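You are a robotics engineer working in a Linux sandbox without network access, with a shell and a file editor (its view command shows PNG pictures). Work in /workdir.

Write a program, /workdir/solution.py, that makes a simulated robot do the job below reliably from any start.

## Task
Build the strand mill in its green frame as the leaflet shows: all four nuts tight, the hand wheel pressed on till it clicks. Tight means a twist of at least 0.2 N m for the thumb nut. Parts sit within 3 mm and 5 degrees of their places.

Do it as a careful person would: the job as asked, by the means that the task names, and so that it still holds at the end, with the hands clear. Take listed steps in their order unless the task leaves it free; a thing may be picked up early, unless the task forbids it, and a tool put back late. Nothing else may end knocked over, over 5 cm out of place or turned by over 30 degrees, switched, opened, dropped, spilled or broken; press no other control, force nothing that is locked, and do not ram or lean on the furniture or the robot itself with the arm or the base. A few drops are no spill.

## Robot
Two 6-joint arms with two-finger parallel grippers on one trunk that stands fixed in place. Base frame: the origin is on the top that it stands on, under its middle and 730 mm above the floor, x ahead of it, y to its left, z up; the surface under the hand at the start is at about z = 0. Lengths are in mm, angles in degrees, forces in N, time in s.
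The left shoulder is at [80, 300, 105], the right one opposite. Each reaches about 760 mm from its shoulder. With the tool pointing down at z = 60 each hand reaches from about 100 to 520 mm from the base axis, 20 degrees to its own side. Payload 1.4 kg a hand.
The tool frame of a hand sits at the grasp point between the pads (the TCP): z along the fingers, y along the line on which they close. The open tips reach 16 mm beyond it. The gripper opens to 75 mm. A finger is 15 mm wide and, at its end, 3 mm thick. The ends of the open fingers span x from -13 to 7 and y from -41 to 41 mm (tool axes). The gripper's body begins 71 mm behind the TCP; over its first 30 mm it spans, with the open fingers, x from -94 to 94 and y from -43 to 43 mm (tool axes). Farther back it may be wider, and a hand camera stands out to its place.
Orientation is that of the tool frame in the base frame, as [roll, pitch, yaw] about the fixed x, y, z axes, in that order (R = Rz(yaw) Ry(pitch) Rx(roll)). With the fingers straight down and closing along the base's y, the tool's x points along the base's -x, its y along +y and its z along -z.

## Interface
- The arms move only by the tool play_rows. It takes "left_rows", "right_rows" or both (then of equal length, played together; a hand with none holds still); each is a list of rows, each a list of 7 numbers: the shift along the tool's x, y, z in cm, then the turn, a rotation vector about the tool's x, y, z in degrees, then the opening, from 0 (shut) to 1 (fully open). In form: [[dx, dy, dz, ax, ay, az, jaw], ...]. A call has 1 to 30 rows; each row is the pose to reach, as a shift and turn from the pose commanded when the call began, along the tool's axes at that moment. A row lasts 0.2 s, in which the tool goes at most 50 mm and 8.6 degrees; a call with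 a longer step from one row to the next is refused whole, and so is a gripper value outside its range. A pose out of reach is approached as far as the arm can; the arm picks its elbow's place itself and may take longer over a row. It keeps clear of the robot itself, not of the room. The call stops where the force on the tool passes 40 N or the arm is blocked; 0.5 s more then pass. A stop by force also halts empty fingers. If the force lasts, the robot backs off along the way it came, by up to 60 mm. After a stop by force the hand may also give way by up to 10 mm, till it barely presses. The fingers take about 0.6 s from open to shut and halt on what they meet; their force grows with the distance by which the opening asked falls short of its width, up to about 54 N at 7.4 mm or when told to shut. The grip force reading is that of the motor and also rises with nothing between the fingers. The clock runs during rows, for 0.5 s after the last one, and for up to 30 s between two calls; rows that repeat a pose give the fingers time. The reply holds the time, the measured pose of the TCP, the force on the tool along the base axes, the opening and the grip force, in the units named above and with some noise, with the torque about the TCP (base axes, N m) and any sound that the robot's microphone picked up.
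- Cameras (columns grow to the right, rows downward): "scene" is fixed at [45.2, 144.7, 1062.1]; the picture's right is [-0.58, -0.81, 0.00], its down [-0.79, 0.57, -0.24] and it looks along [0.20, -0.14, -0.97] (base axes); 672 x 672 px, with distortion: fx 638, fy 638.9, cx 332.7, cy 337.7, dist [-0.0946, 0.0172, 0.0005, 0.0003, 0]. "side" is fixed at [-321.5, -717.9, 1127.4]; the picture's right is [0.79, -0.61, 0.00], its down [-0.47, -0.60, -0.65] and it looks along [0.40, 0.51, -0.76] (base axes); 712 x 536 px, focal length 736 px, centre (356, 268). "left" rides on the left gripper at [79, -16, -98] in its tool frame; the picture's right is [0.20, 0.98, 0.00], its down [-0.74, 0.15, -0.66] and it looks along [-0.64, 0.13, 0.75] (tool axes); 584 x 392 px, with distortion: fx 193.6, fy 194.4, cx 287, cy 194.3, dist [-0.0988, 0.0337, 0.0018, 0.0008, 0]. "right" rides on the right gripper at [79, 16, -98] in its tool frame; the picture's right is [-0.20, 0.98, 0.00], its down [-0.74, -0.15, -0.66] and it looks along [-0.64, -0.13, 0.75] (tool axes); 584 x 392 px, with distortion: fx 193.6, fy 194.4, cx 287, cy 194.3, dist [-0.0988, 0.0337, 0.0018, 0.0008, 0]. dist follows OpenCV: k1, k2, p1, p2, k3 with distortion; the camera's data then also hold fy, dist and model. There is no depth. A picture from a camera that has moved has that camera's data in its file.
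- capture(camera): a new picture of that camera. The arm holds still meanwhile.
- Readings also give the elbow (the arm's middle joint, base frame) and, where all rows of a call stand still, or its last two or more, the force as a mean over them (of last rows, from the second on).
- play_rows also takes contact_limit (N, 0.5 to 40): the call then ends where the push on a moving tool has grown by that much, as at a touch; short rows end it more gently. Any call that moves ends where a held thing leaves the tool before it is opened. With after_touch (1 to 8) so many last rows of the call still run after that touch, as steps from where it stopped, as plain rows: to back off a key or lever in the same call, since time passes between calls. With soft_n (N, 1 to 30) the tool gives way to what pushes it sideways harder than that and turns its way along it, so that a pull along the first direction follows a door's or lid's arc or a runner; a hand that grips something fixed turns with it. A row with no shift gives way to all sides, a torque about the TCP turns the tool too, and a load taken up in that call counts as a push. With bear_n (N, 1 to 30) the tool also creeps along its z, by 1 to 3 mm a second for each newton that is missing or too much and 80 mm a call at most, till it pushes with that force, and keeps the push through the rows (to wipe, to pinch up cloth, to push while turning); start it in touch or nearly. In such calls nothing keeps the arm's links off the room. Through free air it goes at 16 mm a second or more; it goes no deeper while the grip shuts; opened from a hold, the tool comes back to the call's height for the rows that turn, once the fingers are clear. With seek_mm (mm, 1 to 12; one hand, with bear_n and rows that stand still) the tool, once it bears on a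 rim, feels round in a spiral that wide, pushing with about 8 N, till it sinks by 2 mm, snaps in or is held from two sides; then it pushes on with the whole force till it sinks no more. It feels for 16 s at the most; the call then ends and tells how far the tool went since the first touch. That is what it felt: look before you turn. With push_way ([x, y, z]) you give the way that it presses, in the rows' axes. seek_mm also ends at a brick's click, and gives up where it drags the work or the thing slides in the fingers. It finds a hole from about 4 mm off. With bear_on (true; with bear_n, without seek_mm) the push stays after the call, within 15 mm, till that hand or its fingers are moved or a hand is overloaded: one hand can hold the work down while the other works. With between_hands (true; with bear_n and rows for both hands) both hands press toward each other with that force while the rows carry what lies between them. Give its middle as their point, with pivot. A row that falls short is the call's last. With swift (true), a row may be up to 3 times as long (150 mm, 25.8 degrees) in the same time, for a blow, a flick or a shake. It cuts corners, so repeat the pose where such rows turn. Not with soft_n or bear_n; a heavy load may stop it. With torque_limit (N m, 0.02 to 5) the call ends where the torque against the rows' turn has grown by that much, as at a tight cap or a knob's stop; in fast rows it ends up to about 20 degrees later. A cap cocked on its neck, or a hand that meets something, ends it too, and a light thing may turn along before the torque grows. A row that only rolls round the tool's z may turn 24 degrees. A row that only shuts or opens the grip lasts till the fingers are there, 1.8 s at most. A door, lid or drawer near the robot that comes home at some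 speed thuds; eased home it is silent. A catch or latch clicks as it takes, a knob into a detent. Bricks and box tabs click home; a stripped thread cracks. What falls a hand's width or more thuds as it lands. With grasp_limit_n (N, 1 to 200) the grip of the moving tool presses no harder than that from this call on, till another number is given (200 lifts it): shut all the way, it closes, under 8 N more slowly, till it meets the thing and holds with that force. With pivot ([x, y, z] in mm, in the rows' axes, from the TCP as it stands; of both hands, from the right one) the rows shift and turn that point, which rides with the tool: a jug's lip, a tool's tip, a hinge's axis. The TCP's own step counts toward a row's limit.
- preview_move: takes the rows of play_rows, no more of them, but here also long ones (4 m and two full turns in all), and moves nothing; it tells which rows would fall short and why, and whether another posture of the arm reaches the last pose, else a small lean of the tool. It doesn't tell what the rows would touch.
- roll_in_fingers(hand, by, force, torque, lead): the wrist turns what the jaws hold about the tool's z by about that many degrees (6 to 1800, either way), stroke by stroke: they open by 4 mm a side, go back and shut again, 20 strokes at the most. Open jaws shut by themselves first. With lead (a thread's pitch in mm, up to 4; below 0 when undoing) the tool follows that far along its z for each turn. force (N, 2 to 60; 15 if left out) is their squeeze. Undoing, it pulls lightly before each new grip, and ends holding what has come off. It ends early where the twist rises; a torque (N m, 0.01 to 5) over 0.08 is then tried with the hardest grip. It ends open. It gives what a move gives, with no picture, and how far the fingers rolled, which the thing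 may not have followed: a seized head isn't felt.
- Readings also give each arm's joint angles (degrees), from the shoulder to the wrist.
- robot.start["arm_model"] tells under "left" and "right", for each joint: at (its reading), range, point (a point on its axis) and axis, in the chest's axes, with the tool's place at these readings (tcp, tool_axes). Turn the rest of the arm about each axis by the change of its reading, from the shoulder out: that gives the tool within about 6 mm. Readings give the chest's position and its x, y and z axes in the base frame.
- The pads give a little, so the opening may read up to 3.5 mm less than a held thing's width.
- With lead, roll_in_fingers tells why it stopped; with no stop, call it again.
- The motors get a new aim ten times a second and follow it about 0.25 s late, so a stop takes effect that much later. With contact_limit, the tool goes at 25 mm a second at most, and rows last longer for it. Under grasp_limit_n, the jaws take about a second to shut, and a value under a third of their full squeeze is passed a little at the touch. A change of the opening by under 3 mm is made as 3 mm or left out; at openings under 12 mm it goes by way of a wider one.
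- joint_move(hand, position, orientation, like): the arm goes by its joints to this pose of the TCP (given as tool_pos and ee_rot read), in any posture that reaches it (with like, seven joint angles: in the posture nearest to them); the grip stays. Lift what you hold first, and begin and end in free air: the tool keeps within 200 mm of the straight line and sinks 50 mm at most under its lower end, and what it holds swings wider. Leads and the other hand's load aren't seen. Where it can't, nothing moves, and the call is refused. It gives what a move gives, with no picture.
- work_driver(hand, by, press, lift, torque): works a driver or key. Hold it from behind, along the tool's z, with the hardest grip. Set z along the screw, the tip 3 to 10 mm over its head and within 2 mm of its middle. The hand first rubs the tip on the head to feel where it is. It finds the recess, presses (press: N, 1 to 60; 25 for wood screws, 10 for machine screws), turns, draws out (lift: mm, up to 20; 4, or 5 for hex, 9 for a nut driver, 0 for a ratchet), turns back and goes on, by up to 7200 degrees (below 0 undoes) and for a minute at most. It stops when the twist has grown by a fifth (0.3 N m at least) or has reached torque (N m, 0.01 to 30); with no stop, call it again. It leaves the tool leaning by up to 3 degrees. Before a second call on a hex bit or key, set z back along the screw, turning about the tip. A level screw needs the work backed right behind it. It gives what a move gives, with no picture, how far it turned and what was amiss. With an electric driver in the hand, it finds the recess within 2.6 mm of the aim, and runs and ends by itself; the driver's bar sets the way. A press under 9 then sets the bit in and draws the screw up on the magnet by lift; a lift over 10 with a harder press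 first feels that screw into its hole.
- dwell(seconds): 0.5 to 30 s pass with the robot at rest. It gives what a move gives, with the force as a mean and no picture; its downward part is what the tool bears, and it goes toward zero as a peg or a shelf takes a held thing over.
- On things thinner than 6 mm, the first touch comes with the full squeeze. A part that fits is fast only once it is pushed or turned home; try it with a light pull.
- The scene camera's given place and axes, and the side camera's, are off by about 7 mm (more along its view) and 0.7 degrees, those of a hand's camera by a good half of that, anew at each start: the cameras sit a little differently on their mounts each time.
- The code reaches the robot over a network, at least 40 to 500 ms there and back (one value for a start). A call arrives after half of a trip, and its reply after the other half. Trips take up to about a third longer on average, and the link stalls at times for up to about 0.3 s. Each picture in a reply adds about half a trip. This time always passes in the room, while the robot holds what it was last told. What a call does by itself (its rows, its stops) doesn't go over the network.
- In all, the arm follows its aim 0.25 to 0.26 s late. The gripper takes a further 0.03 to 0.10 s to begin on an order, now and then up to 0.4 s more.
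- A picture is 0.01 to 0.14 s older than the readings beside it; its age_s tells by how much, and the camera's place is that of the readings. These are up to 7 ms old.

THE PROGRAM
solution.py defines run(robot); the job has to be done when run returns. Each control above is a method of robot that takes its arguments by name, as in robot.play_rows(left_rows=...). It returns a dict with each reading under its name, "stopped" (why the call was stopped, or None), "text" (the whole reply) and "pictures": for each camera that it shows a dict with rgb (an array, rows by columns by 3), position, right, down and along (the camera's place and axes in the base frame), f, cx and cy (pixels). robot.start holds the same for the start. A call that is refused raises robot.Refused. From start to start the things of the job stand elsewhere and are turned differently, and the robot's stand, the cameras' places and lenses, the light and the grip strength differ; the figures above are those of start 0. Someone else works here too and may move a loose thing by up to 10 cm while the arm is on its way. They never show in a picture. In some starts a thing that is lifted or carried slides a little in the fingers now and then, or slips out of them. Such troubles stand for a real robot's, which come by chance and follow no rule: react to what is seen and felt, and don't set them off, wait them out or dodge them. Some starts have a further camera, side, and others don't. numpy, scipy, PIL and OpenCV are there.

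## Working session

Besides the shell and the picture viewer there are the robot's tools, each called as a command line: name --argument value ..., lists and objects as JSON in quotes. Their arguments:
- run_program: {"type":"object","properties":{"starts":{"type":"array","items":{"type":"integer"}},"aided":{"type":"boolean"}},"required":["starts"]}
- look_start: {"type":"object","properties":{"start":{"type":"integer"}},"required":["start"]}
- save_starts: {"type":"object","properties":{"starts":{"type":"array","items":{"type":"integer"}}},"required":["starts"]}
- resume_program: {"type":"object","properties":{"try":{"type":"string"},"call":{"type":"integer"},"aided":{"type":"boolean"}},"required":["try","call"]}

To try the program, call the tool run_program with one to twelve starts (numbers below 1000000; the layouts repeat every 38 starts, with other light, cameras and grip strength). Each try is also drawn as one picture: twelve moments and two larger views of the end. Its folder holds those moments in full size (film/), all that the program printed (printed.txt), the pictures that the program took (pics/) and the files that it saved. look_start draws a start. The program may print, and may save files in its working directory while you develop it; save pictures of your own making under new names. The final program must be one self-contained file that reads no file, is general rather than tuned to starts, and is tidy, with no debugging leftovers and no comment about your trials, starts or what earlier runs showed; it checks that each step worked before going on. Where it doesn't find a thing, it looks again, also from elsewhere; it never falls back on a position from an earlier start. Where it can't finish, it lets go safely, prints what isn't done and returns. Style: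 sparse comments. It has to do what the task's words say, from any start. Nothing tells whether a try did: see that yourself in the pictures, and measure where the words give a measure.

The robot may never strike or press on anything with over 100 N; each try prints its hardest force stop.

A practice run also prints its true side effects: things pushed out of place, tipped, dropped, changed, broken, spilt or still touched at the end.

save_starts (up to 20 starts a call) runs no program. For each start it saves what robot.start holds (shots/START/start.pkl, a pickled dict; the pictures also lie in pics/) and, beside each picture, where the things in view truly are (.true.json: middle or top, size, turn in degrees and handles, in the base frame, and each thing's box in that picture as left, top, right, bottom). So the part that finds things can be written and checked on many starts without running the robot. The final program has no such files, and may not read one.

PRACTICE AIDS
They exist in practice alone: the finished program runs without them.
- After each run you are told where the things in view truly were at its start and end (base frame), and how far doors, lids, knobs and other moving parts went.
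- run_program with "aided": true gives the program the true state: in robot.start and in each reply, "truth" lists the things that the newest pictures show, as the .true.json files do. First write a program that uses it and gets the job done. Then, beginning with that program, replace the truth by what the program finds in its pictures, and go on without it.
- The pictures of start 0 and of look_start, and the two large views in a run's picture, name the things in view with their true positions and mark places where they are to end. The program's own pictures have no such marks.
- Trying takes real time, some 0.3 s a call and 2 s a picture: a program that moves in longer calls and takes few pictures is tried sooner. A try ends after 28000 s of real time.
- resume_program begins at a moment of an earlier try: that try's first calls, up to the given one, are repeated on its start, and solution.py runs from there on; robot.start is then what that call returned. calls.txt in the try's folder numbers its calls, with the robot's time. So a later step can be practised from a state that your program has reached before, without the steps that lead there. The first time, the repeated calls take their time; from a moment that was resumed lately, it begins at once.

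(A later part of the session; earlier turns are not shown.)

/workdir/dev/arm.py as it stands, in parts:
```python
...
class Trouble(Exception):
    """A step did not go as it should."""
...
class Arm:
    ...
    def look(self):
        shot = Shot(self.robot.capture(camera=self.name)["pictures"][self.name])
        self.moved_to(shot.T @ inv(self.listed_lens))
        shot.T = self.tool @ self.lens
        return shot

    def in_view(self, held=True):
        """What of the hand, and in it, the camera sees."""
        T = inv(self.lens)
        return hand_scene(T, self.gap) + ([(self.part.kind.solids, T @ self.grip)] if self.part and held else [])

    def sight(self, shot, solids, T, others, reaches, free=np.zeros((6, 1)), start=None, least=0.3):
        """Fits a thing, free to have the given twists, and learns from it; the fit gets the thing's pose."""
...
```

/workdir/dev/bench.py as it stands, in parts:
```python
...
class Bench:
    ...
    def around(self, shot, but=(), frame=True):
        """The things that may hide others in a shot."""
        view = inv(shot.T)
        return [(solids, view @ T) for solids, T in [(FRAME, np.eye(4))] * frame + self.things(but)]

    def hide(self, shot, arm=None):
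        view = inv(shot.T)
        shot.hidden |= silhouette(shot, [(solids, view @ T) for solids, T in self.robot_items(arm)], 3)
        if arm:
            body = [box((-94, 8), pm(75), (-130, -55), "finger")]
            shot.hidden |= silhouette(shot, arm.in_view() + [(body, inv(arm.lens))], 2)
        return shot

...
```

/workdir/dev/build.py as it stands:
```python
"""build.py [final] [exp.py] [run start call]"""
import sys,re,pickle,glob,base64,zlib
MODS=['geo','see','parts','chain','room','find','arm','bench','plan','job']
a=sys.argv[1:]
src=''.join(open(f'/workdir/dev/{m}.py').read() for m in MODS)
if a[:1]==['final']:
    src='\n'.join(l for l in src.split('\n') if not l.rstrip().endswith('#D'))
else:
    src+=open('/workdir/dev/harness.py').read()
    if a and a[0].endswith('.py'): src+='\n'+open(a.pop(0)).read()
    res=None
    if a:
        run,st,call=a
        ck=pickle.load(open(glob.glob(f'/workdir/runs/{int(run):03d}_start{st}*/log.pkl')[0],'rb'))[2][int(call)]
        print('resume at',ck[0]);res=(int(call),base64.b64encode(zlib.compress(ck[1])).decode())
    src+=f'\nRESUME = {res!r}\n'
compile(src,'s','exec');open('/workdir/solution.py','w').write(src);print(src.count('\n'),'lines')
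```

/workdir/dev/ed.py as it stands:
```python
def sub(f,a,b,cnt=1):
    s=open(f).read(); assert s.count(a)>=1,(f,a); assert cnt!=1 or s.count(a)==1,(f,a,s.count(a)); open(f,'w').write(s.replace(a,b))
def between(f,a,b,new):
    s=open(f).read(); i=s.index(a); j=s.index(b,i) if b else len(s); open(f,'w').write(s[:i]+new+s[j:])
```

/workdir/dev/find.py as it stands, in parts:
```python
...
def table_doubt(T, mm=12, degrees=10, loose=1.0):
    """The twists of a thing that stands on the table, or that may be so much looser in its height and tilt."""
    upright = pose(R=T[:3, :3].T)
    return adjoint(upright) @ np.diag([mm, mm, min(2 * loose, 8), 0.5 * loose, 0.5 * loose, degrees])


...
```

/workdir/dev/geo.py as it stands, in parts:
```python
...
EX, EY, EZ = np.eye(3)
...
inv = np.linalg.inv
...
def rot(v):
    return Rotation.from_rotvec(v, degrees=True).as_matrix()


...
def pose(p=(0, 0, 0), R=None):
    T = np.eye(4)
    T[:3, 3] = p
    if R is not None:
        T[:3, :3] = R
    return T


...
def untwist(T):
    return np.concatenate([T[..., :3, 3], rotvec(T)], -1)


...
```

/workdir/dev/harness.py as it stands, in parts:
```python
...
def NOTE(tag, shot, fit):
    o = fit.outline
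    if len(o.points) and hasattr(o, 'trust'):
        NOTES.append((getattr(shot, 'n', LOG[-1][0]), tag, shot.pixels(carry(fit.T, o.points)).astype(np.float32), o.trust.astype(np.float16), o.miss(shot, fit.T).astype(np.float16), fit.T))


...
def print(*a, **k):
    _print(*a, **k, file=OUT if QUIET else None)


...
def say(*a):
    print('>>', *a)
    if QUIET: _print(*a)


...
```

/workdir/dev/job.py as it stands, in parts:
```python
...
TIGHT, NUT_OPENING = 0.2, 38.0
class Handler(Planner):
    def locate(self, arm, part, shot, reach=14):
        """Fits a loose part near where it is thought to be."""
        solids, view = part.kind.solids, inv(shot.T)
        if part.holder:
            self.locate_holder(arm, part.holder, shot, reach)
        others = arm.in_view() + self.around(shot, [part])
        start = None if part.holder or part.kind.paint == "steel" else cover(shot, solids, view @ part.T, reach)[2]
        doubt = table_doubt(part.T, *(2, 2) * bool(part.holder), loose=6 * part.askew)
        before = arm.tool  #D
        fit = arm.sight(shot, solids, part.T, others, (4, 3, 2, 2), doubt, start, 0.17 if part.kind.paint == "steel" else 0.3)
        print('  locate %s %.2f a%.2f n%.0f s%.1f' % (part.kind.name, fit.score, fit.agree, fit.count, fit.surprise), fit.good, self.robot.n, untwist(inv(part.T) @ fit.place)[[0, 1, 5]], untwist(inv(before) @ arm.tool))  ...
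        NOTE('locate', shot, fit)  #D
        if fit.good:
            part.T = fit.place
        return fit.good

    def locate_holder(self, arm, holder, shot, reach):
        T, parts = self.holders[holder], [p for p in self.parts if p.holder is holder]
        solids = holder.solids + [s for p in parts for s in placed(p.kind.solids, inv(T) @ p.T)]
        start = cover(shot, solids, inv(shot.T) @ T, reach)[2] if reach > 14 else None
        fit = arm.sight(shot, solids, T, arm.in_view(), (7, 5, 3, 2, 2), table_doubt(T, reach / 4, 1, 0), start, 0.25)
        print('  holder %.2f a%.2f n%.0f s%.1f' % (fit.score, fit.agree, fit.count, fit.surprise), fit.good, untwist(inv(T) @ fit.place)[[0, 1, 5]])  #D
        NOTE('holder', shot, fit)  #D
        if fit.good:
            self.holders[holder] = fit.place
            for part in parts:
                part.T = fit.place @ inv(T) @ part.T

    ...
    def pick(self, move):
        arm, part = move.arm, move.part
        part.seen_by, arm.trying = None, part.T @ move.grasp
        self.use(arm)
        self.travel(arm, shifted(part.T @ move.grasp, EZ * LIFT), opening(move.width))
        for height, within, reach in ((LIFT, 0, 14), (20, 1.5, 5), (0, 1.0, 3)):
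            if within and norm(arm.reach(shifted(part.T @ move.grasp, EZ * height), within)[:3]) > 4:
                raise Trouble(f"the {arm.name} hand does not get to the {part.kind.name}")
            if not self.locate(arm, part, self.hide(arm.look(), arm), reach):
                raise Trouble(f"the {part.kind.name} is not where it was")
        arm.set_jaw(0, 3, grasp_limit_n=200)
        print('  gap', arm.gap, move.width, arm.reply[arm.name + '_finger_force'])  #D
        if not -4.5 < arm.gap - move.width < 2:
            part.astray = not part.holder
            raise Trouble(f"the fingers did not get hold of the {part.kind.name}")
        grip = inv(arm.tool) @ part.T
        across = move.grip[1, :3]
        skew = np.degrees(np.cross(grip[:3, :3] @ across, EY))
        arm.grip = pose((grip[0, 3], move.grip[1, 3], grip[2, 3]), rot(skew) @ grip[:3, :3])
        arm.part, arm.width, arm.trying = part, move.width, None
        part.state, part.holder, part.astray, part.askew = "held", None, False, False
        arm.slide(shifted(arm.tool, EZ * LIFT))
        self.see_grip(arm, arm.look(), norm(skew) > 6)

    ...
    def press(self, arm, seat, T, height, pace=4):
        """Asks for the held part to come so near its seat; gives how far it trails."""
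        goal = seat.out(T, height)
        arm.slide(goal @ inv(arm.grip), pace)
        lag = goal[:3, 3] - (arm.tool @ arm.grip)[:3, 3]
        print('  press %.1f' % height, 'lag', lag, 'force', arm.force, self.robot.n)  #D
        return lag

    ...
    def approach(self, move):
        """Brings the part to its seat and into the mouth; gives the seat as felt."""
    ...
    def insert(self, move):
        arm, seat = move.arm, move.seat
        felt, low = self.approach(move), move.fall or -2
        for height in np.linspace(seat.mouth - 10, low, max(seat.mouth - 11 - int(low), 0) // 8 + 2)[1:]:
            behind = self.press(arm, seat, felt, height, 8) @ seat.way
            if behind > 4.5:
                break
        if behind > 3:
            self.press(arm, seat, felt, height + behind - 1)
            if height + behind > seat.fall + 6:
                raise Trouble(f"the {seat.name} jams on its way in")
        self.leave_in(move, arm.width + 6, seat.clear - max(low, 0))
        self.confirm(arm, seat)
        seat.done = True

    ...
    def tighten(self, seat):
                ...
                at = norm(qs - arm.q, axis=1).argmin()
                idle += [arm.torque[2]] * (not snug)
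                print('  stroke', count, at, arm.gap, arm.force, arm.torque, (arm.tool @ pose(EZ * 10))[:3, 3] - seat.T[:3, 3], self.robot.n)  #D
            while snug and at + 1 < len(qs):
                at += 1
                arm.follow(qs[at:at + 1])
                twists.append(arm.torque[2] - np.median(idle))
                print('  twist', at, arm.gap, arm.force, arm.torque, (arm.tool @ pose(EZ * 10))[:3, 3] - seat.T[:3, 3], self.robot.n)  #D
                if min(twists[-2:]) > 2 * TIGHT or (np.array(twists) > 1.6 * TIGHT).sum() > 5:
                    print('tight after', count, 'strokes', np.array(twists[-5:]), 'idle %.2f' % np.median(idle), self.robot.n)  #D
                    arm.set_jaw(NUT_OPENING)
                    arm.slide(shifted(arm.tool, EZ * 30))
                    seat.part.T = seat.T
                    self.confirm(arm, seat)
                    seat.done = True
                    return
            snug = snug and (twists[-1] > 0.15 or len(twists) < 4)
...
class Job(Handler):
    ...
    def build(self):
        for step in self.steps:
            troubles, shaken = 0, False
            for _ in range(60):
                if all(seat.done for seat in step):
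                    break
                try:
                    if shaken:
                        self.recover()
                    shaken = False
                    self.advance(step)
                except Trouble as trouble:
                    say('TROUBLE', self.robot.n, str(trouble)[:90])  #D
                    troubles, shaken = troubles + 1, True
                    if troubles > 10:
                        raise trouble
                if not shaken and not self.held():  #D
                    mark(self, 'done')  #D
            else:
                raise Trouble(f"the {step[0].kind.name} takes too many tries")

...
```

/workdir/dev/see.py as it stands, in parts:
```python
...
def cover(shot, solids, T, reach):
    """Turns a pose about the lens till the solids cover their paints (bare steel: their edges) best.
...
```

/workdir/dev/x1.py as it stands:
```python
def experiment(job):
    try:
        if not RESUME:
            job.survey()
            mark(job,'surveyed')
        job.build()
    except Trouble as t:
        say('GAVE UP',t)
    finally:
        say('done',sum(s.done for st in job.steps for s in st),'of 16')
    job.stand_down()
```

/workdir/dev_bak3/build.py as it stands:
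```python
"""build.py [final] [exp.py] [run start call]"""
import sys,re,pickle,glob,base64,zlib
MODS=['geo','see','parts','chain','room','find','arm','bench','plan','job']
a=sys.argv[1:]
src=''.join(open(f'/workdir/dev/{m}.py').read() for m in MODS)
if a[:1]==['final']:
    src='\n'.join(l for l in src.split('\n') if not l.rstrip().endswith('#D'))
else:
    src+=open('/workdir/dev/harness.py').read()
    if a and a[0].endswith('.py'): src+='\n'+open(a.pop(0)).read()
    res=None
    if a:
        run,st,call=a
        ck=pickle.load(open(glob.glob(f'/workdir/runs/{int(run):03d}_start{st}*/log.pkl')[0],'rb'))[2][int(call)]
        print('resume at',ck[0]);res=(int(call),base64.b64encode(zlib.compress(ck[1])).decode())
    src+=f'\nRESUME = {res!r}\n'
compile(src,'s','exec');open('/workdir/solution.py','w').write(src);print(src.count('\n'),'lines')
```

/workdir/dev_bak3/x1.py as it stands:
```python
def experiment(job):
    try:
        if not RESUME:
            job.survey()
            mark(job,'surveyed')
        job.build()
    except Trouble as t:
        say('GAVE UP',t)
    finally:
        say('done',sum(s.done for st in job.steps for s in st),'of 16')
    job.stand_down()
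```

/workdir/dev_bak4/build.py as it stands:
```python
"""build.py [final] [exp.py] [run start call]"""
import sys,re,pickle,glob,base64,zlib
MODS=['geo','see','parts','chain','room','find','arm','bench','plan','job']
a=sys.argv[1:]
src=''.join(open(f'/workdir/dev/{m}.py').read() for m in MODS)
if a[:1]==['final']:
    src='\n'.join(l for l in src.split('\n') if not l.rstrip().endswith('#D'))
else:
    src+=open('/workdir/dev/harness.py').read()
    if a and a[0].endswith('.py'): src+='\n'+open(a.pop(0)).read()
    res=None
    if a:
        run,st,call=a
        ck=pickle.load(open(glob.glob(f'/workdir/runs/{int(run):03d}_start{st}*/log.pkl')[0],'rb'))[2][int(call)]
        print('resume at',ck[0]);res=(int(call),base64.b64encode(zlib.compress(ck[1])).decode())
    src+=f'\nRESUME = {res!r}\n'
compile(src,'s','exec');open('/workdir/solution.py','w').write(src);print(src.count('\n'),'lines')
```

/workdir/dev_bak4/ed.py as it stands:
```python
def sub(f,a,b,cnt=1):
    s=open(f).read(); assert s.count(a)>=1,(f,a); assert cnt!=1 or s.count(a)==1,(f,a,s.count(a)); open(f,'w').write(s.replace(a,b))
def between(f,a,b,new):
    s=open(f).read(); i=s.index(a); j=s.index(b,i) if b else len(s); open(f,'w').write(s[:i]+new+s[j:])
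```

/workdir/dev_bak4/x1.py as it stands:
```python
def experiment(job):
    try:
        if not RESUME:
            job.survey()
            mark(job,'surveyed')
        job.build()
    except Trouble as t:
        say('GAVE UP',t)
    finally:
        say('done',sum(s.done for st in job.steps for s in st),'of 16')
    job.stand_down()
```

```bash
cd /workdir/runs && grep -n "jams" -B22 030_start33/out.txt | cut -c1-170 | head -70
```

```text
120-plan brass block [-111.98  -46.48   13.  ] right lower right brass block 16 18.0
121-  locate brass block 0.58 a0.74 n89 s0.7 True 92 [ 0.19  1.25 -0.41] [ 0.18  0.03 -0.3  -0.18  0.06  0.14]
122-  locate brass block 0.59 a0.70 n91 s0.7 True 94 [-0.23  0.11 -0.03] [ 0.24  0.11 -0.11 -0.15  0.06  0.12]
123-  locate brass block 0.58 a0.68 n86 s1.0 True 96 [ 1.07 -0.04 -0.56] [ 0.03  0.09 -0.5  -0.07  0.03  0.06]
124-  gap 18.2 18.8 59.1
125-  grip 0.64 n83 s1.1 99 [-0.57 -0.1   0.45  0.13 -0.04  0.06] free 0.73 n96 [-1.9  -0.14  1.12  0.36  4.95  0.65]
126-  frame right 0.69 n241 s1.7 True 108 [ 1.08  0.55 -0.4  -0.21  0.01 -0.02]
127-  grip 0.56 n69 s2.9 108 [1.78 0.02 2.19 0.12 0.06 0.11] free 0.64 n77 [ 2.    0.01  2.56  0.17 -0.13  0.24]
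128-  hover 99 [ 0.57  0.08 -0.6   0.03  0.2  -0.08] -> [-1.65  0.79 -3.23  0.03  0.22  0.07]
129-  frame right 0.71 n251 s1.0 True 113 [ 0.08 -0.22  0.29  0.03  0.    0.09]
130-  grip 0.58 n72 s0.7 113 [ 0.35  0.    0.18  0.09 -0.03  0.07] free 0.59 n73 [ 0.44  0.03  0.02  0.19 -0.11  0.15]
131-  hover 88 [-0.53 -0.69  0.61  0.06 -0.12  0.02] -> [ 1.16 -0.8  -1.03 -0.04 -0.17 -0.2 ]
132-  press 84.0 lag [-0.9   0.68 -1.05] force [1.2 3.9 1.3] 114
133-  press 81.5 lag [-0.98  1.34 -0.65] force [1.5 3.5 1. ] 115
134-  press 79.0 lag [-1.14  1.42 -1.44] force [1.9 4.1 1.1] 116
135-  press 76.5 lag [-1.04  0.86 -1.83] force [-0.1  0.6  0.1] 117
136-  press 74.0 lag [-1.11  1.19 -0.74] force [1.7 4.  0.7] 118
137-lower right brass block right felt [ 0.19 -0.01  0.  ] 118
138-  press 65.1 lag [-0.46  0.69 -0.51] force [1.8 3.9 0.2] 119
139-  press 57.3 lag [-0.85  0.85 -1.27] force [1.3 3.7 2.2] 120
140-  press 49.4 lag [-0.92  1.06 -5.04] force [-0.3  1.4  7.7] 121
141-  press 53.5 lag [-0.8   0.31 -1.77] force [-2.2 -5.4 -2.9] 122
142:>> TROUBLE 122 the lower right brass block jams on its way in
```

```bash
cd /workdir/dev && cat > e6.py <<'EOF'
from ed import *
between('job.py','''        others = arm.in_view() + self.around(shot, [part])
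        start = None if part.holder''','''    def locate_holder''','''        others, steel = arm.in_view() + self.around(shot, [part]), part.kind.paint == "steel"
        near, wide = (table_doubt(part.T, *size, loose=6 * part.askew) for size in ((2, 2), (12, 10)))
        tries = [(near, None)] * bool(part.holder or reach <= 5)
        if not part.holder:
            tries += [] if steel else [(wide, cover(shot, solids, view @ part.T, reach)[2])]
            tries += [(wide, None)]
        for doubt, start in tries:
            before = arm.tool  #D
            fit = arm.sight(shot, solids, part.T, others, (4, 3, 2, 2), doubt, start, 0.17 if steel else 0.3)
            print('  locate %s %.2f a%.2f n%.0f s%.1f' % (part.kind.name, fit.score, fit.agree, fit.count, fit.surprise), fit.good, self.robot.n, untwist(inv(part.T) @ fit.place)[[0, 1, 5]], untwist(inv(before) @ arm.tool))  #D
            NOTE('locate', shot, fit)  #D
            if fit.good:
                part.T = fit.place
                return True
        return False

''')
sub('job.py','''            if not self.locate(arm, part, self.hide(arm.look(), arm), reach):
                raise Trouble(f"the {part.kind.name} is not where it was")''','''            if not self.locate(arm, part, self.hide(arm.look(), arm), reach) and height:
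                raise Trouble(f"the {part.kind.name} is not where it was")''')
sub('job.py','min(twists[-2:]) > 2 * TIGHT','min(twists[-2:]) > 1.8 * TIGHT')
sub('job.py','''        felt, low = self.approach(move), move.fall or -2
        for height in np.linspace(seat.mouth - 10, low, max(seat.mouth - 11 - int(low), 0) // 8 + 2)[1:]:
            behind = self.press(arm, seat, felt, height, 8) @ seat.way
            if behind > 4.5:
''','''        felt, low = self.approach(move), move.fall or -2
        rocks = [3 * EY, -3 * EY, 3 * EX, -3 * EX]
        for height in np.linspace(seat.mouth - 10, low, max(seat.mouth - 11 - int(low), 0) // 8 + 2)[1:]:
            behind = self.press(arm, seat, felt, height, 8) @ seat.way
            while rocks and behind > 3.5 and height + behind > seat.fall + 6:
                rocked = pose(felt[:3, 3], rot(rocks.pop(0)) @ felt[:3, :3])
                behind = self.press(arm, seat, rocked, height) @ seat.way
                say('rocked', seat.name, len(rocks), '%.0f %.1f' % (height, behind), self.robot.n)  #D
                felt = rocked if behind < 3 else felt
            if behind > 4.5:
''')
EOF
python3 e6.py; grep -n "^#" ../runs/030_start33/out.txt | head -4; grep -n "^#" ../runs/030_start22/out.txt | head -4; grep -n "jams" ../runs/030_start22/out.txt; sed -n 75,210p plan.py
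```

```text
40:# 22 surveyed t=65
51:# 27 done t=82
82:# 63 done t=134
93:# 67 done t=143
36:# 22 surveyed t=67
53:# 30 done t=90
78:# 44 done t=116
106:# 78 done t=168
184:>> TROUBLE 216 the lower right brass block jams on its way in
            self.costs[usable] = self.posture_costs(self.tools[usable], (usable * self.widths)[usable])
            self.costs += np.repeat(price * norm(rotvec(inv(poses[0]) @ poses), axis=1), len(kind.same))[:, None]

    def posture_costs(self, tools, widths):
        arm, seat = self.arm, self.seat
        costs = (np.degrees(np.arccos(np.minimum(-tools[:, 2, 2], 1))) / 28) ** 2
        if seat and seat.kind is WHEEL:
            wrist = levers(arm.solve(tools, rough=True), seat.way @ arm.foot[:3, :3])[:, 3:]
            costs = costs / 4 + (norm(wrist, axis=1) / 0.06) ** 2
        cramp = arm.own_room(arm.solve(tools, rough=True), opening(widths))
        costs += 8 * ramp(tools[:, 2, 0], 0.1, 0.7) + np.where(cramp > 1, 20 * ramp(cramp, 25, 1), np.inf) + arm.qualms(tools)
        way, marks = (seat.way, (0, seat.mouth + 4, seat.clear)) if seat else (-EZ, (0, LIFT))
        return costs + np.max([posture_cost(arm.solve(shifted(tools, -way * d), rough=True)) for d in marks], 0)

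    def check(self, k, g):
        T, width, seat = self.tools[k, g], self.widths[g], self.seat
        self.checked[k, g] = True
        if not seat:
            tools = np.array([shifted(T, EZ * z) for z in (1.5, 15, LIFT)])
            self.costs[k, g] += tightness(self.room.clearance(self.arm, tools, opening(width) - 4, enough=1.2).min())
            self.costs[k, g] += 20 * ramp(self.room.distance(SIGHT_LINE, tools).min(), 4, -1)
            return
        heights = np.r_[np.arange(0, seat.fall + 1, 3), np.linspace(seat.fall, seat.clear, 5)[1:]]
        tools = np.array([seat.out(T, d) for d in heights])
        enough = np.where(heights >= seat.fall, 1.2, -np.inf)
        rooms = np.minimum.accumulate(self.room.clearance(self.arm, tools, width + 6, enough=enough)[::-1])[::-1]
        costs = (tightness(rooms) + heights / 3)[heights <= seat.fall]
        self.costs[k, g] += costs.min()
        self.falls[k, g] = heights[costs.argmin()]


class Move:
    """The cheapest grasp that suits both ends. grasp is the hand's pose in the part, T the part's at the far end,
    and rest the part's once it is let go."""

    def __init__(self, part=None, pick=None, put=None, budget=np.inf):
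        self.cost, self.part = np.inf, part
        ends = [end for end in (put, pick) if end]
        while ends:
            total = sum(end.costs.min(0) for end in ends) + put.extra
            g = total.argmin()
            if not total[g] < budget:
                break
            ways = [end.costs[:, g].argmin() for end in ends]
            unchecked = [(end, k) for end, k in zip(ends, ways) if not end.checked[k, g]]
            if unchecked:
                unchecked[0][0].check(unchecked[0][1], g)
                continue
            same = pick.same[ways[1]] if pick else np.eye(4)
            self.cost, self.arm, self.seat, self.width = total[g], put.arm, put.seat, put.widths[g]
            self.grip, self.T, self.fall = inv(same @ put.grasps[g]), put.poses[ways[0]] @ inv(same), put.falls[ways[0], g]
            self.rest = put.T @ put.same[ways[0]] @ inv(same)
            self.grasp = inv(part.T) @ pick.tools[ways[1], g] if pick else None
            break

    def __lt__(self, other):
        return self.cost < other.cost


class Planner(Bench):
    def stations(self, part, arms, count=4):
        """Free places on the table that suit these arms."""
        spots = carry(self.arms[0].origin @ inv(self.arms[0].base), np.mgrid[130:431:25, -400:401:25, 12:13].reshape(3, -1).T)
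        items = [(FRAME, np.eye(4))] + self.things([part]) + self.robot_items(parked=True)
        items += [(LEAFLET, self.leaflet)] * (self.leaflet is not None)
        free = np.min([hull(solids).distance(carry(inv(T), spots)[:, None], 200) for solids, T in items], 0)
        free -= min(45, norm(part.kind.corners, axis=1).max())
        cost = np.where(free > 14, (np.maximum(70 - free, 0) / 25) ** 2, np.inf) + 6 * ramp(norm(spots, axis=1), 190, 110)
        cost += sum(((norm(spots[:, :2] - arm.foot[:2, 3], axis=1) - 290) / 70) ** 2 for arm in arms)
        chosen = []
        for k in np.argsort(cost)[:np.isfinite(cost).sum()]:
            if len(chosen) < count and all(norm(spots[k] - p) > 60 for p in chosen):
                chosen.append(spots[k])
        return chosen

    def direct(self, parts, empty, arms):
        """The best move of one of the parts straight into one of the empty seats."""
        best = Move()
        for part, arm in itertools.product(parts, arms):
            room = self.room(arm, [part])
            pick = None if arm.part else Ends(arm, room, part.kind, part.T)
            for seat in empty:
                best = min(best, Move(part, pick, Ends(arm, room, part.kind, seat.T, seat, not pick), best.cost))
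        return best

    def relay(self, part, empty, budget=np.inf, onward=True, skew=False):
        """The best move to a place on the table from which the part can go on to a seat, or else lies a better way up."""
        kind, best = part.kind, Move()
        rooms = {arm: self.room(arm, [part]) for arm in self.arms}
        picks = {arm: None for arm in self.arms if arm.part} or {
            arm: Ends(arm, rooms[arm], kind, skewed(part.T) if skew else part.T) for arm in self.arms}
        puts = {arm: [Ends(arm, rooms[arm], kind, seat.T, seat) for seat in empty] for arm in self.arms if onward}
        pairs = itertools.product(picks, self.arms) if onward else zip(picks, picks)
        routes = [(first, second, spot) for first, second in pairs for spot in self.stations(part, {first, second})]
        wanted = empty[0].T if kind is BRASS and empty else kind.rests[0]
        extras = [kind.turnover(rest, part.T if onward or not empty else wanted) / 4
                  + 25 * part.shifts * (kind.turnover(rest, part.T) < 25 and not onward) for rest in kind.rests]
        for extra, rest in sorted(zip(extras, kind.rests), key=lambda pair: pair[0]):
            options = []
            for (first, second, spot), yaw in itertools.product(routes, kind.yaws(rest, 30)):
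                pick, poses = picks[first], tipped(kind, flat(*spot[:2], 0, yaw), rest)
                if extra + 6 > min(budget, best.cost) or rooms[first].distance(kind.solids, shifted(poses[:1], EZ * 10), False)[0] < 9:
                    continue
                taking = pick.costs.min(0) if pick else 0.0
                down = Ends(first, rooms[first], kind, poses if kind.turnover(rest, part.T) > 25 else poses[0],
                            held=not pick, among=np.isfinite(taking), price=0.25)
                bound = (taking + down.costs.min(0) + down.extra).min()
                if bound + extra < min(budget, best.cost):
                    up = Ends(second, rooms[second], kind, poses[0]) if onward else None
                    later = min((up.costs.min(0) + put.costs.min(0) + up.extra).min() for put in puts[second]) if onward else 0
                    options.append((bound + later + extra, later + extra, pick, down, up))
            for bound, later, pick, down, up in sorted(options, key=lambda option: option[0]):
                if not bound < min(budget, best.cost) - 2:
                    break
                move = Move(part, pick, down, min(budget, best.cost) - later)
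                move.cost += extra
                if onward and move.cost < np.inf:
                    move.cost += min(Move(part, up, put, min(budget, best.cost) - move.cost) for put in puts[up.arm]).cost
                best = min(best, move)
        return best

    def plan(self, parts, empty):
        """The best next move for the empty seats; a block is turned right over only where no other will do."""
        suited = [part for part in parts if part.kind is not BRASS or BRASS.turnover(part.T, empty[0].T) < 135]
        if 0 < len(suited) < len(parts):
            best = self.plan(suited, empty)
            if best.cost < np.inf:
                return best
        best = self.direct(parts, empty, [arm for arm in self.arms if arm.part] or self.arms)
        for limit, onward, skew in ((24, True, False), (70, True, True), (999, False, True)):
            for part in parts:
                if best.cost > limit:
                    move = self.relay(part, empty, best.cost - 12, onward, skew)
                    move.cost += 12
                    best = min(best, move)
        return best
```

```bash
cd /workdir/dev && python3 - <<'EOF'
from ed import *
sub('job.py','''    except Trouble as trouble:
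        print("Gave up:", trouble)''','''    except Exception as trouble:
        print("Gave up:", trouble)''')
sub('job.py','''                except Trouble as trouble:
                    say('TROUBLE', self.robot.n, str(trouble)[:90])  #D''','''                except (Trouble, ValueError, cv2.error) as trouble:
                    say('TROUBLE', self.robot.n, str(trouble)[:90])  #D
                    if not isinstance(trouble, Trouble): say(traceback.format_exc()[-400:])  #D''')
EOF
cat > x2.py <<'EOF'
def experiment(job):
    job.steps = job.steps[:1]
    try:
        job.build()
    except Trouble as t:
        say('GAVE UP',t)
EOF
python3 build.py x2.py 30 33 67
```

```text
resume at done
2329 lines
```

resume_program --try "030_start33" --call 67 --aided true

```text
start 33: the program ran to its end; ended at 194 s after 38 calls; force stops 0; side effects: none; picture: runs/031_start33/film.png
truly, at the start (base frame, mm): brass bearing block middle [223.0, 64.0, 13.0], turned 45.0 degrees; black spacer block middle [158.0, 307.0, 16.0], turned -121.0 degrees; brass bearing block middle [425.0, 257.0, 13.0], turned -103.0 degrees; brass bearing block middle [225.0, 180.0, 13.0], turned -89.0 degrees; black spacer block middle [213.0, 316.0, 16.0], turned -53.0 degrees; brass bearing block middle [309.0, 282.0, 13.0], turned -113.0 degrees; steel roller middle [253.0, 434.0, 25.0], turned 0.0 degrees; red rubber roller middle [317.0, 445.0, 25.0], turned 0.0 degrees; clamp bar middle [365.0, -46.0, 18.0], turned -90.0 degrees; clamp bar middle [365.0, -104.0, 18.0], turned -90.0 degrees; blue strand guide middle [335.0, -210.0, 46.0], turned -90.0 degrees; thumb nut middle [158.0, 148.0, 8.0], turned 121.0 degrees; thumb nut middle [201.0, 223.0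, 8.0], turned 83.0 degrees; thumb nut middle [236.0, -148.0, 8.0], turned -47.0 degrees; thumb nut middle [448.0, 39.0, 8.0], turned 105.0 degrees; wooden hand wheel middle [59.0, -101.0, 16.0], turned -29.0 degrees
truly, at the end (base frame, mm): brass bearing block middle [335.0, 65.0, 58.0], turned 90.0 degrees; black spacer block middle [158.0, 307.0, 16.0], turned -121.0 degrees; brass bearing block middle [425.0, 257.0, 13.0], turned -103.0 degrees; brass bearing block middle [335.0, 155.0, 58.0], turned -90.0 degrees; black spacer block middle [213.0, 316.0, 16.0], turned -53.0 degrees; brass bearing block middle [309.0, 282.0, 13.0], turned -113.0 degrees; steel roller middle [253.0, 434.0, 25.0], turned 0.0 degrees; red rubber roller middle [317.0, 445.0, 25.0], turned 0.0 degrees; clamp bar middle [365.0, -46.0, 18.0], turned -90.0 degrees; clamp bar middle [365.0, -104.0, 18.0], turned -90.0 degrees; blue strand guide middle [335.0, -210.0, 46.0], turned -90.0 degrees; thumb nut middle [158.0, 148.0, 8.0], turned 121.0 degrees; thumb nut middle [201.0, 223.0, 8.0], turned 83.0 degrees; thumb nut middle [236.0, -148.0, 8.0], turned -47.0 degrees; thumb nut middle [448.0, 39.0, 8.0], turned 105.0 degrees; wooden hand wheel middle [59.0, -101.0, 16.0], turned -29.0 degrees
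calls 105 cpu 2
```

```bash
cd /workdir/runs && cut -c1-170 031_start33/out.txt
```

```text
plan brass block [-111.48  -46.4    13.  ] left lower right brass block 10 21.0
  locate brass block 0.36 a0.66 n53 s0.2 True 69 [-0.1   0.04 -0.04] [ 0.11  0.08  0.04 -0.02  0.06  0.01]
  locate brass block 0.36 a0.63 n53 s0.4 True 72 [-0.28 -0.3   0.27] [ 0.24 -0.03 -0.14  0.    0.06  0.01]
  locate brass block 0.32 a0.59 n50 s0.3 True 77 [-0.27  0.18 -0.02] [ 0.19  0.12  0.05 -0.02  0.03  0.01]
  gap 18.5 18.8 58.8
  grip 0.55 n70 s0.3 80 [-0.07  0.01 -0.01 -0.04  0.02 -0.01] free 0.55 n71 [-0.11  0.01  0.01 -0.08  0.08 -0.03]
  frame left 0.75 n287 s1.2 True 85 [ 0.31 -0.58  0.19 -0.05 -0.06  0.06]
  grip 0.52 n63 s0.3 85 [ 0.01 -0.05 -0.09  0.04 -0.    0.  ] free 0.52 n64 [ 0.06 -0.06 -0.18  0.05  0.01  0.02]
  hover 99 [-0.48  0.45  1.09 -0.09 -0.07 -0.16] -> [ 1.    0.1  -0.81  0.02 -0.16  0.17]
  frame left 0.75 n298 s0.8 True 90 [ 0.03 -0.17 -0.04  0.02 -0.08  0.02]
  grip 0.52 n57 s0.8 90 [ 0.31 -0.02 -0.72  0.04 -0.01  0.04] free 0.51 n57 [ 0.52 -0.08 -1.02  0.04 -0.01  0.05]
  hover 88 [-0.14  0.35 -0.28  0.   -0.04  0.12] -> [-0.54  0.51  1.06  0.07 -0.15 -0.15]
  press 84.0 lag [ 0.57 -0.17 -0.71] force [ 0.8 -0.1  0.4] 91
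  press 81.5 lag [ 0.54 -0.34 -0.63] force [ 0.1  1.7 -0.9] 92
  press 79.0 lag [ 0.45  0.06 -1.23] force [-0.2 -0.5  0. ] 93
  press 76.5 lag [ 0.76 -0.09 -1.34] force [ 0.6 -0.6  0.1] 94
  press 74.0 lag [ 0.45 -0.35 -0.16] force [ 1.6 -1.1  0.3] 95
lower right brass block left felt [0.07 0.05 0.  ] 95
  press 65.6 lag [0.68 0.4  0.39] force [ 2.8 -1.5  0.3] 96
  press 58.1 lag [ 0.35  0.39 -0.27] force [ 1.7 -2.1  0.9] 97
  press 50.7 lag [ 0.3  -0.03 -0.54] force [ 1.5 -2.1  0.8] 98
  press 43.3 lag [ 0.24 -0.01 -1.22] force [ 1.3  0.  -0.8] 99
  press 35.9 lag [ 0.38  0.01 -1.6 ] force [-0.1 -0.7  0.5] 100
  press 28.4 lag [ 0.05 -0.23 -1.06] force [ 0.2 -0.4  0.6] 101
  press 21.0 lag [ 0.18  0.15 -0.34] force [ 1.  -0.9  0. ] 102
  frame left 0.70 n294 s0.9 True 105 [-0.25  0.15  0.08 -0.07 -0.09  0.02]
  check lower right brass block 0.41 a0.68 n16 [-0.07  0.54 -1.12] 105
# 105 done t=193
>> calls 105 cpu 2
```

```bash
cd /workdir/dev && python3 build.py x1.py
```

```text
2334 lines
```

run_program --starts '[4,18,53,55,60,63]' --aided true

```text
start 4: the program ran to its end; ended at 2120 s after 853 calls; force stops 0; side effects: none; picture: runs/032_start4/film.png
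truly, at the start (base frame, mm): brass bearing block middle [283.0, -14.0, 13.0], turned 134.0 degrees; black spacer block middle [443.0, 13.0, 16.0], turned -7.0 degrees; brass bearing block middle [341.0, 252.0, 13.0], turned -84.0 degrees; brass bearing block middle [433.0, 88.0, 13.0], turned -9.0 degrees; black spacer block middle [502.0, 403.0, 16.0], turned -126.0 degrees; brass bearing block middle [432.0, 296.0, 13.0], turned -72.0 degrees; steel roller middle [253.0, 434.0, 25.0], turned 0.0 degrees; red rubber roller middle [317.0, 445.0, 25.0], turned 0.0 degrees; clamp bar middle [365.0, -46.0, 18.0], turned -90.0 degrees; clamp bar middle [365.0, -104.0, 18.0], turned -90.0 degrees; blue strand guide middle [335.0, -210.0, 46.0], turned -90.0 degrees; thumb nut middle [224.0, 245.0, 8.0], turned -168.0 degrees; thumb nut middle [207.0, -237.0, 8.0], turned 31.0 degrees; thumb nut middle [47.0, -150.0, 8.0], turned 86.0 degrees; thumb nut middle [462.0, -172.0, 8.0], turned -126.0 degrees; wooden hand wheel middle [477.0, -243.0, 16.0], turned 168.0 degrees
truly, at the end (base frame, mm): brass bearing block middle [335.0, 65.0, 58.0], turned 90.0 degrees; black spacer block middle [335.0, 65.0, 87.0], turned 90.0 degrees; brass bearing block middle [335.0, 155.0, 115.0], turned -90.0 degrees; brass bearing block middle [335.0, 155.0, 58.0], turned 90.0 degrees; black spacer block middle [335.0, 155.0, 87.0], turned -90.0 degrees; brass bearing block middle [335.0, 65.0, 115.0], turned -90.0 degrees; steel roller middle [335.0, 99.0, 71.0], turned 180.0 degrees; red rubber roller middle [335.0, 110.0, 102.0], turned 180.0 degrees; clamp bar middle [335.0, 155.0, 132.0], turned -90.0 degrees; clamp bar middle [334.0, 64.0, 132.0], turned -90.0 degrees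; blue strand guide middle [335.0, -210.0, 46.0], turned -90.0 degrees; thumb nut middle [309.0, 155.0, 144.0], turned -130.0 degrees; thumb nut middle [361.0, 155.0, 144.0], turned 99.0 degrees; thumb nut middle [47.0, -150.0, 8.0], turned 86.0 degrees; thumb nut middle [309.0, 65.0, 144.0], turned 147.0 degrees; wooden hand wheel middle [477.0, -243.0, 16.0], turned 168.0 degrees
set down steel roller [-104.88 -164.44] -3 121
!stopped 137 stopped in row 4 (left hand): the held thing left the tool; the commanded pose is now the measured o
TROUBLE 137 the left arm stopped in row 4 (left hand): the held thing left the tool; the commanded pos
forget steel roller [-107.21 -167.97  160.29] 137
part steel roller [-106.43 -167.16   15.  ] 120 1.0 0.35 0.74 139
TROUBLE 752 there is no way to take a thumb nut
TROUBLE 763 there is no way to take a thumb nut
TROUBLE 774 there is no way to take a thumb nut
TROUBLE 786 there is no way to take a thumb nut
TROUBLE 797 there is no way to take a thumb nut
TROUBLE 802 there is no way to take a thumb nut
TROUBLE 806 there is no way to take a thumb nut
TROUBLE 816 there is no way to take a thumb nut
TROUBLE 829 there is no way to take a thumb nut
TROUBLE 840 there is no way to take a thumb nut
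TROUBLE 851 there is no way to take a thumb nut
GAVE UP there is no way to take a thumb nut
done 13 of 16
calls 853 cpu 366

start 18: the program ran to its end; ended at 1688 s after 918 calls; force stops 0; side effects: none; picture: runs/032_start18/film.png
truly, at the start (base frame, mm): brass bearing block middle [302.0, 180.0, 13.0], turned -5.0 degrees; black spacer block middle [144.0, -33.0, 16.0], turned -70.0 degrees; brass bearing block middle [392.0, 155.0, 13.0], turned -76.0 degrees; brass bearing block middle [397.0, 272.0, 13.0], turned 38.0 degrees; black spacer block middle [423.0, -78.0, 16.0], turned -107.0 degrees; brass bearing block middle [355.0, 206.0, 13.0], turned -84.0 degrees; steel roller middle [253.0, 334.0, 25.0], turned 0.0 degrees; red rubber roller middle [317.0, 345.0, 25.0], turned 0.0 degrees; clamp bar middle [365.0, -146.0, 18.0], turned -90.0 degrees; clamp bar middle [365.0, -204.0, 18.0], turned -90.0 degrees; blue strand guide middle [335.0, -310.0, 46.0], turned -90.0 degrees; thumb nut middle [406.0, -277.0, 8.0], turned 47.0 degrees; thumb nut middle [234.0, -203.0, 8.0], turned 161.0 degrees; thumb nut middle [284.0, -446.0, 8.0], turned 173.0 degrees; thumb nut middle [217.0, 132.0, 8.0], turned 113.0 degrees; wooden hand wheel middle [265.0, -131.0, 16.0], turned 145.0 degrees
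truly, at the end (base frame, mm): brass bearing block middle [335.0, 55.0, 58.0], turned 90.0 degrees; black spacer block middle [335.0, 55.0, 87.0], turned 90.0 degrees; brass bearing block middle [335.0, 55.0, 115.0], turned -90.0 degrees; brass bearing block middle [335.0, -35.0, 58.0], turned 90.0 degrees; black spacer block middle [335.0, -35.0, 87.0], turned 90.0 degrees; brass bearing block middle [335.0, -35.0, 115.0], turned -89.0 degrees; steel roller middle [335.0, 1.0, 71.0], turned -180.0 degrees; red rubber roller middle [335.0, 10.0, 102.0], turned 180.0 degrees; clamp bar middle [335.0, 55.0, 132.0], turned -89.0 degrees; clamp bar middle [335.0, -35.0, 132.0], turned -90.0 degrees; blue strand guide middle [277.0, 10.0, 57.0], turned -90.0 degrees; thumb nut middle [309.0, -35.0, 144.0], turned -44.0 degrees; thumb nut middle [361.0, 55.0, 144.0], turned -146.0 degrees; thumb nut middle [361.0, -35.0, 144.0], turned 113.0 degrees; thumb nut middle [309.0, 55.0, 144.0], turned 60.0 degrees; wooden hand wheel middle [335.0, -69.0, 71.0], turned -180.0 degrees
set down spacer block [-194.03  -43.3 ] -5 185
no view .Trouble: the left arm refused a move: row 13 steps farther than a row can; nothing moved
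 360
doubt back right thumb nut 0.23 n22 [ 0.01 -0.1  -0.45] 750
!sound 883 snap
done 16 of 16
calls 918 cpu 51

start 53: the program ran to its end; ended at 2119 s after 1066 calls; force stops 0; side effects: none; picture: runs/032_start53/film.png
truly, at the start (base frame, mm): brass bearing block middle [213.0, 319.0, 13.0], turned -75.0 degrees; black spacer block middle [165.0, 196.0, 16.0], turned -173.0 degrees; brass bearing block middle [304.0, 315.0, 13.0], turned -91.0 degrees; brass bearing block middle [106.0, 563.0, 13.0], turned 44.0 degrees; black spacer block middle [372.0, 114.0, 16.0], turned -91.0 degrees; brass bearing block middle [227.0, 372.0, 13.0], turned -68.0 degrees; steel roller middle [203.0, 484.0, 25.0], turned 0.0 degrees; red rubber roller middle [267.0, 495.0, 25.0], turned 0.0 degrees; clamp bar middle [315.0, 4.0, 18.0], turned -90.0 degrees; clamp bar middle [315.0, -54.0, 18.0], turned -90.0 degrees; blue strand guide middle [285.0, -160.0, 46.0], turned -90.0 degrees; thumb nut middle [339.0, -110.0, 8.0], turned -60.0 degrees; thumb nut middle [18.0, -170.0, 8.0], turned -52.0 degrees; thumb nut middle [390.0, -41.0, 8.0], turned -113.0 degrees; thumb nut middle [380.0, 209.0, 8.0], turned -92.0 degrees; wooden hand wheel middle [187.0, -6.0, 16.0], turned -169.0 degrees
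truly, at the end (base frame, mm): brass bearing block middle [285.0, 115.0, 58.0], turned -90.0 degrees; black spacer block middle [285.0, 115.0, 87.0], turned 90.0 degrees; brass bearing block middle [285.0, 205.0, 115.0], turned -90.0 degrees; brass bearing block middle [285.0, 205.0, 58.0], turned -90.0 degrees; black spacer block middle [285.0, 205.0, 87.0], turned 90.0 degrees; brass bearing block middle [285.0, 115.0, 115.0], turned 90.0 degrees; steel roller middle [285.0, 151.0, 71.0], turned 0.0 degrees; red rubber roller middle [285.0, 161.0, 102.0], turned 180.0 degrees; clamp bar middle [284.0, 114.0, 132.0], turned -90.0 degrees; clamp bar middle [285.0, 204.0, 132.0], turned -90.0 degrees; blue strand guide middle [227.0, 160.0, 57.0], turned -90.0 degrees; thumb nut middle [311.0, 205.0, 144.0], turned -3.0 degrees; thumb nut middle [259.0, 115.0, 144.0], turned -60.0 degrees; thumb nut middle [259.0, 205.0, 144.0], turned -147.0 degrees; thumb nut middle [311.0, 115.0, 144.0], turned -53.0 degrees; wooden hand wheel middle [286.0, 81.0, 71.0], turned -180.0 degrees
doubt lower left brass block 0.20 n8 [-0.09  0.46 -1.35] 93
set down brass block [ 77.93 232.83] -5 118
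set down steel roller [ -95.89 -267.58] -3 182
slid steel roller 200 [-2.41 -0.11  0.84  0.02  0.27 -0.  ]
set down spacer block [ 77.93 232.83] -5 281
set down brass block [ 53.05 182.77] -5 402
TROUBLE 820 there is no way to take a thumb nut
TROUBLE 824 there is no way to take a thumb nut
TROUBLE 828 there is no way to take a thumb nut
TROUBLE 832 there is no way to take a thumb nut
TROUBLE 836 there is no way to take a thumb nut
TROUBLE 840 there is no way to take a thumb nut
TROUBLE 844 there is no way to take a thumb nut
TROUBLE 859 no free way for the right arm
set down thumb nut [-171.3   -92.76] -7 873
!sound 1027 snap
done 16 of 16
calls 1066 cpu 292

start 55: the program ran to its end; ended at 1714 s after 946 calls; force stops 0; side effects: none; picture: runs/032_start55/film.png
truly, at the start (base frame, mm): brass bearing block middle [458.0, 30.0, 13.0], turned 165.0 degrees; black spacer block middle [269.0, 127.0, 16.0], turned -66.0 degrees; brass bearing block middle [350.0, 119.0, 13.0], turned -94.0 degrees; brass bearing block middle [292.0, 177.0, 13.0], turned -142.0 degrees; black spacer block middle [192.0, -103.0, 16.0], turned -64.0 degrees; brass bearing block middle [423.0, 172.0, 13.0], turned -87.0 degrees; steel roller middle [253.0, 334.0, 25.0], turned 0.0 degrees; red rubber roller middle [317.0, 345.0, 25.0], turned 0.0 degrees; clamp bar middle [365.0, -146.0, 18.0], turned -90.0 degrees; clamp bar middle [365.0, -204.0, 18.0], turned -90.0 degrees; blue strand guide middle [335.0, -310.0, 46.0], turned -90.0 degrees; thumb nut middle [76.0, -163.0, 8.0], turned 110.0 degrees; thumb nut middle [181.0, -18.0, 8.0], turned -10.0 degrees; thumb nut middle [483.0, -296.0, 8.0], turned 11.0 degrees; thumb nut middle [384.0,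 -354.0, 8.0], turned 10.0 degrees; wooden hand wheel middle [418.0, -79.0, 16.0], turned 32.0 degrees
truly, at the end (base frame, mm): brass bearing block middle [335.0, -35.0, 58.0], turned 90.0 degrees; black spacer block middle [335.0, -35.0, 87.0], turned -90.0 degrees; brass bearing block middle [335.0, -35.0, 115.0], turned -90.0 degrees; brass bearing block middle [335.0, 55.0, 58.0], turned -90.0 degrees; black spacer block middle [335.0, 55.0, 87.0], turned -90.0 degrees; brass bearing block middle [335.0, 55.0, 115.0], turned -90.0 degrees; steel roller middle [335.0, 1.0, 71.0], turned -180.0 degrees; red rubber roller middle [335.0, 10.0, 102.0], turned 180.0 degrees; clamp bar middle [335.0, 55.0, 132.0], turned -91.0 degrees; clamp bar middle [336.0, -35.0, 132.0], turned -89.0 degrees; blue strand guide middle [277.0, 10.0, 57.0], turned 90.0 degrees; thumb nut middle [361.0, 55.0, 144.0], turned -176.0 degrees; thumb nut middle [309.0, -35.0, 144.0], turned -86.0 degrees; thumb nut middle [309.0, 55.0, 144.0], turned -65.0 degrees; thumb nut middle [361.0, -35.0, 144.0], turned -110.0 degrees; wooden hand wheel middle [335.0, -69.0, 71.0], turned -180.0 degrees
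!stopped 41 stopped in row 4 (right hand): the held thing left the tool; the commanded pose is now the measured 
TROUBLE 41 the right arm stopped in row 4 (right hand): the held thing left the tool; the commanded p
forget brass block [122.49  21.43 149.68] 42
part brass block [101.8   27.66   9.35] -114 0.0 0.71 0.47 44
set down brass block [ -91.75 -390.17] 1 112
TROUBLE 340 the right hand does not get to the brass block
!sound 912 snap
done 16 of 16
calls 946 cpu 85

start 60: the program ran to its end; ended at 1943 s after 910 calls; force stops 0; side effects: none; picture: runs/032_start60/film.png
truly, at the start (base frame, mm): brass bearing block middle [275.0, 326.0, 13.0], turned -94.0 degrees; black spacer block middle [454.0, 386.0, 16.0], turned 20.0 degrees; brass bearing block middle [330.0, 241.0, 13.0], turned -104.0 degrees; brass bearing block middle [186.0, 238.0, 13.0], turned -20.0 degrees; black spacer block middle [480.0, 459.0, 16.0], turned -87.0 degrees; brass bearing block middle [360.0, 299.0, 13.0], turned -112.0 degrees; steel roller middle [253.0, 434.0, 25.0], turned 0.0 degrees; red rubber roller middle [317.0, 445.0, 25.0], turned 0.0 degrees; clamp bar middle [365.0, -46.0, 18.0], turned -90.0 degrees; clamp bar middle [365.0, -104.0, 18.0], turned -90.0 degrees; blue strand guide middle [335.0, -210.0, 46.0], turned -90.0 degrees; thumb nut middle [425.0, 16.0, 8.0], turned 72.0 degrees; thumb nut middle [23.0, -158.0, 8.0], turned 167.0 degrees; thumb nut middle [155.0, -21.0, 8.0], turned 38.0 degrees; thumb nut middle [205.0, 79.0, 8.0], turned 53.0 degrees; wooden hand wheel middle [492.0, -209.0, 16.0], turned -15.0 degrees
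truly, at the end (base frame, mm): brass bearing block middle [335.0, 155.0, 58.0], turned -90.0 degrees; black spacer block middle [335.0, 155.0, 87.0], turned 90.0 degrees; brass bearing block middle [335.0, 155.0, 115.0], turned -90.0 degrees; brass bearing block middle [335.0, 65.0, 58.0], turned -90.0 degrees; black spacer block middle [335.0, 65.0, 87.0], turned -90.0 degrees; brass bearing block middle [335.0, 65.0, 115.0], turned -90.0 degrees; steel roller middle [335.0, 101.0, 71.0], turned 180.0 degrees; red rubber roller middle [335.0, 109.0, 102.0], turned -180.0 degrees; clamp bar middle [334.0, 155.0, 132.0], turned -90.0 degrees; clamp bar middle [336.0, 65.0, 132.0], turned -89.0 degrees; blue strand guide middle [277.0, 110.0, 57.0], turned 90.0 degrees; thumb nut middle [309.0, 65.0, 144.0], turned 7.0 degrees; thumb nut middle [361.0, 65.0, 144.0], turned 98.0 degrees; thumb nut middle [361.0, 155.0, 144.0], turned 105.0 degrees; thumb nut middle [309.0, 155.0, 144.0], turned 6.0 degrees; wooden hand wheel middle [335.0, 31.0, 71.0], turned 0.0 degrees
set down steel roller [-91.3  192.23] -5 117
!sound 875 snap
done 16 of 16
calls 910 cpu 55

start 63: the program ran to its end; ended at 1700 s after 737 calls; force stops 0; side effects: none; picture: runs/032_start63/film.png
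truly, at the start (base frame, mm): brass bearing block middle [218.0, 230.0, 13.0], turned 91.0 degrees; black spacer block middle [392.0, 310.0, 16.0], turned 59.0 degrees; brass bearing block middle [382.0, 243.0, 13.0], turned -111.0 degrees; brass bearing block middle [494.0, 355.0, 13.0], turned 31.0 degrees; black spacer block middle [197.0, 174.0, 16.0], turned -4.0 degrees; brass bearing block middle [269.0, 298.0, 13.0], turned -73.0 degrees; steel roller middle [253.0, 434.0, 25.0], turned 0.0 degrees; red rubber roller middle [317.0, 445.0, 25.0], turned 0.0 degrees; clamp bar middle [365.0, -46.0, 18.0], turned -90.0 degrees; clamp bar middle [365.0, -104.0, 18.0], turned -90.0 degrees; blue strand guide middle [335.0, -210.0, 46.0], turned -90.0 degrees; thumb nut middle [409.0, 143.0, 8.0], turned 43.0 degrees; thumb nut middle [458.0, -182.0, 8.0], turned -117.0 degrees; thumb nut middle [121.0, 126.0, 8.0], turned -97.0 degrees; thumb nut middle [119.0, -216.0, 8.0], turned 158.0 degrees; wooden hand wheel middle [423.0, -305.0, 16.0], turned 149.0 degrees
truly, at the end (base frame, mm): brass bearing block middle [335.0, 155.0, 58.0], turned 90.0 degrees; black spacer block middle [335.0, 65.0, 87.0], turned 90.0 degrees; brass bearing block middle [335.0, 65.0, 115.0], turned -90.0 degrees; brass bearing block middle [335.0, 65.0, 58.0], turned 90.0 degrees; black spacer block middle [335.0, 155.0, 87.0], turned 90.0 degrees; brass bearing block middle [335.0, 155.0, 115.0], turned -90.0 degrees; steel roller middle [335.0, 98.0, 71.0], turned 0.0 degrees; red rubber roller middle [335.0, 111.0, 102.0], turned 180.0 degrees; clamp bar middle [334.0, 154.0, 132.0], turned -90.0 degrees; clamp bar middle [335.0, 65.0, 132.0], turned -90.0 degrees;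 blue strand guide middle [335.0, -210.0, 46.0], turned -90.0 degrees; thumb nut middle [409.0, 143.0, 8.0], turned 43.0 degrees; thumb nut middle [361.0, 65.0, 144.0], turned 177.0 degrees; thumb nut middle [309.0, 155.0, 144.0], turned -14.0 degrees; thumb nut middle [309.0, 65.0, 144.0], turned -65.0 degrees; wooden hand wheel middle [423.0, -305.0, 16.0], turned 149.0 degrees
doubt left spacer block 0.37 n9 [-0.01  0.05 -0.11] 169
peck back right thumb nut [0. 0.] [ 0.31 -0.09] -0.2 488
TROUBLE 695 there is no way to take a thumb nut
TROUBLE 700 there is no way to take a thumb nut
TROUBLE 704 there is no way to take a thumb nut
TROUBLE 708 there is no way to take a thumb nut
TROUBLE 712 there is no way to take a thumb nut
TROUBLE 716 there is no way to take a thumb nut
TROUBLE 720 there is no way to take a thumb nut
TROUBLE 724 there is no way to take a thumb nut
TROUBLE 728 there is no way to take a thumb nut
TROUBLE 732 there is no way to take a thumb nut
TROUBLE 736 there is no way to take a thumb nut
GAVE UP there is no way to take a thumb nut
done 13 of 16
calls 737 cpu 1267
```

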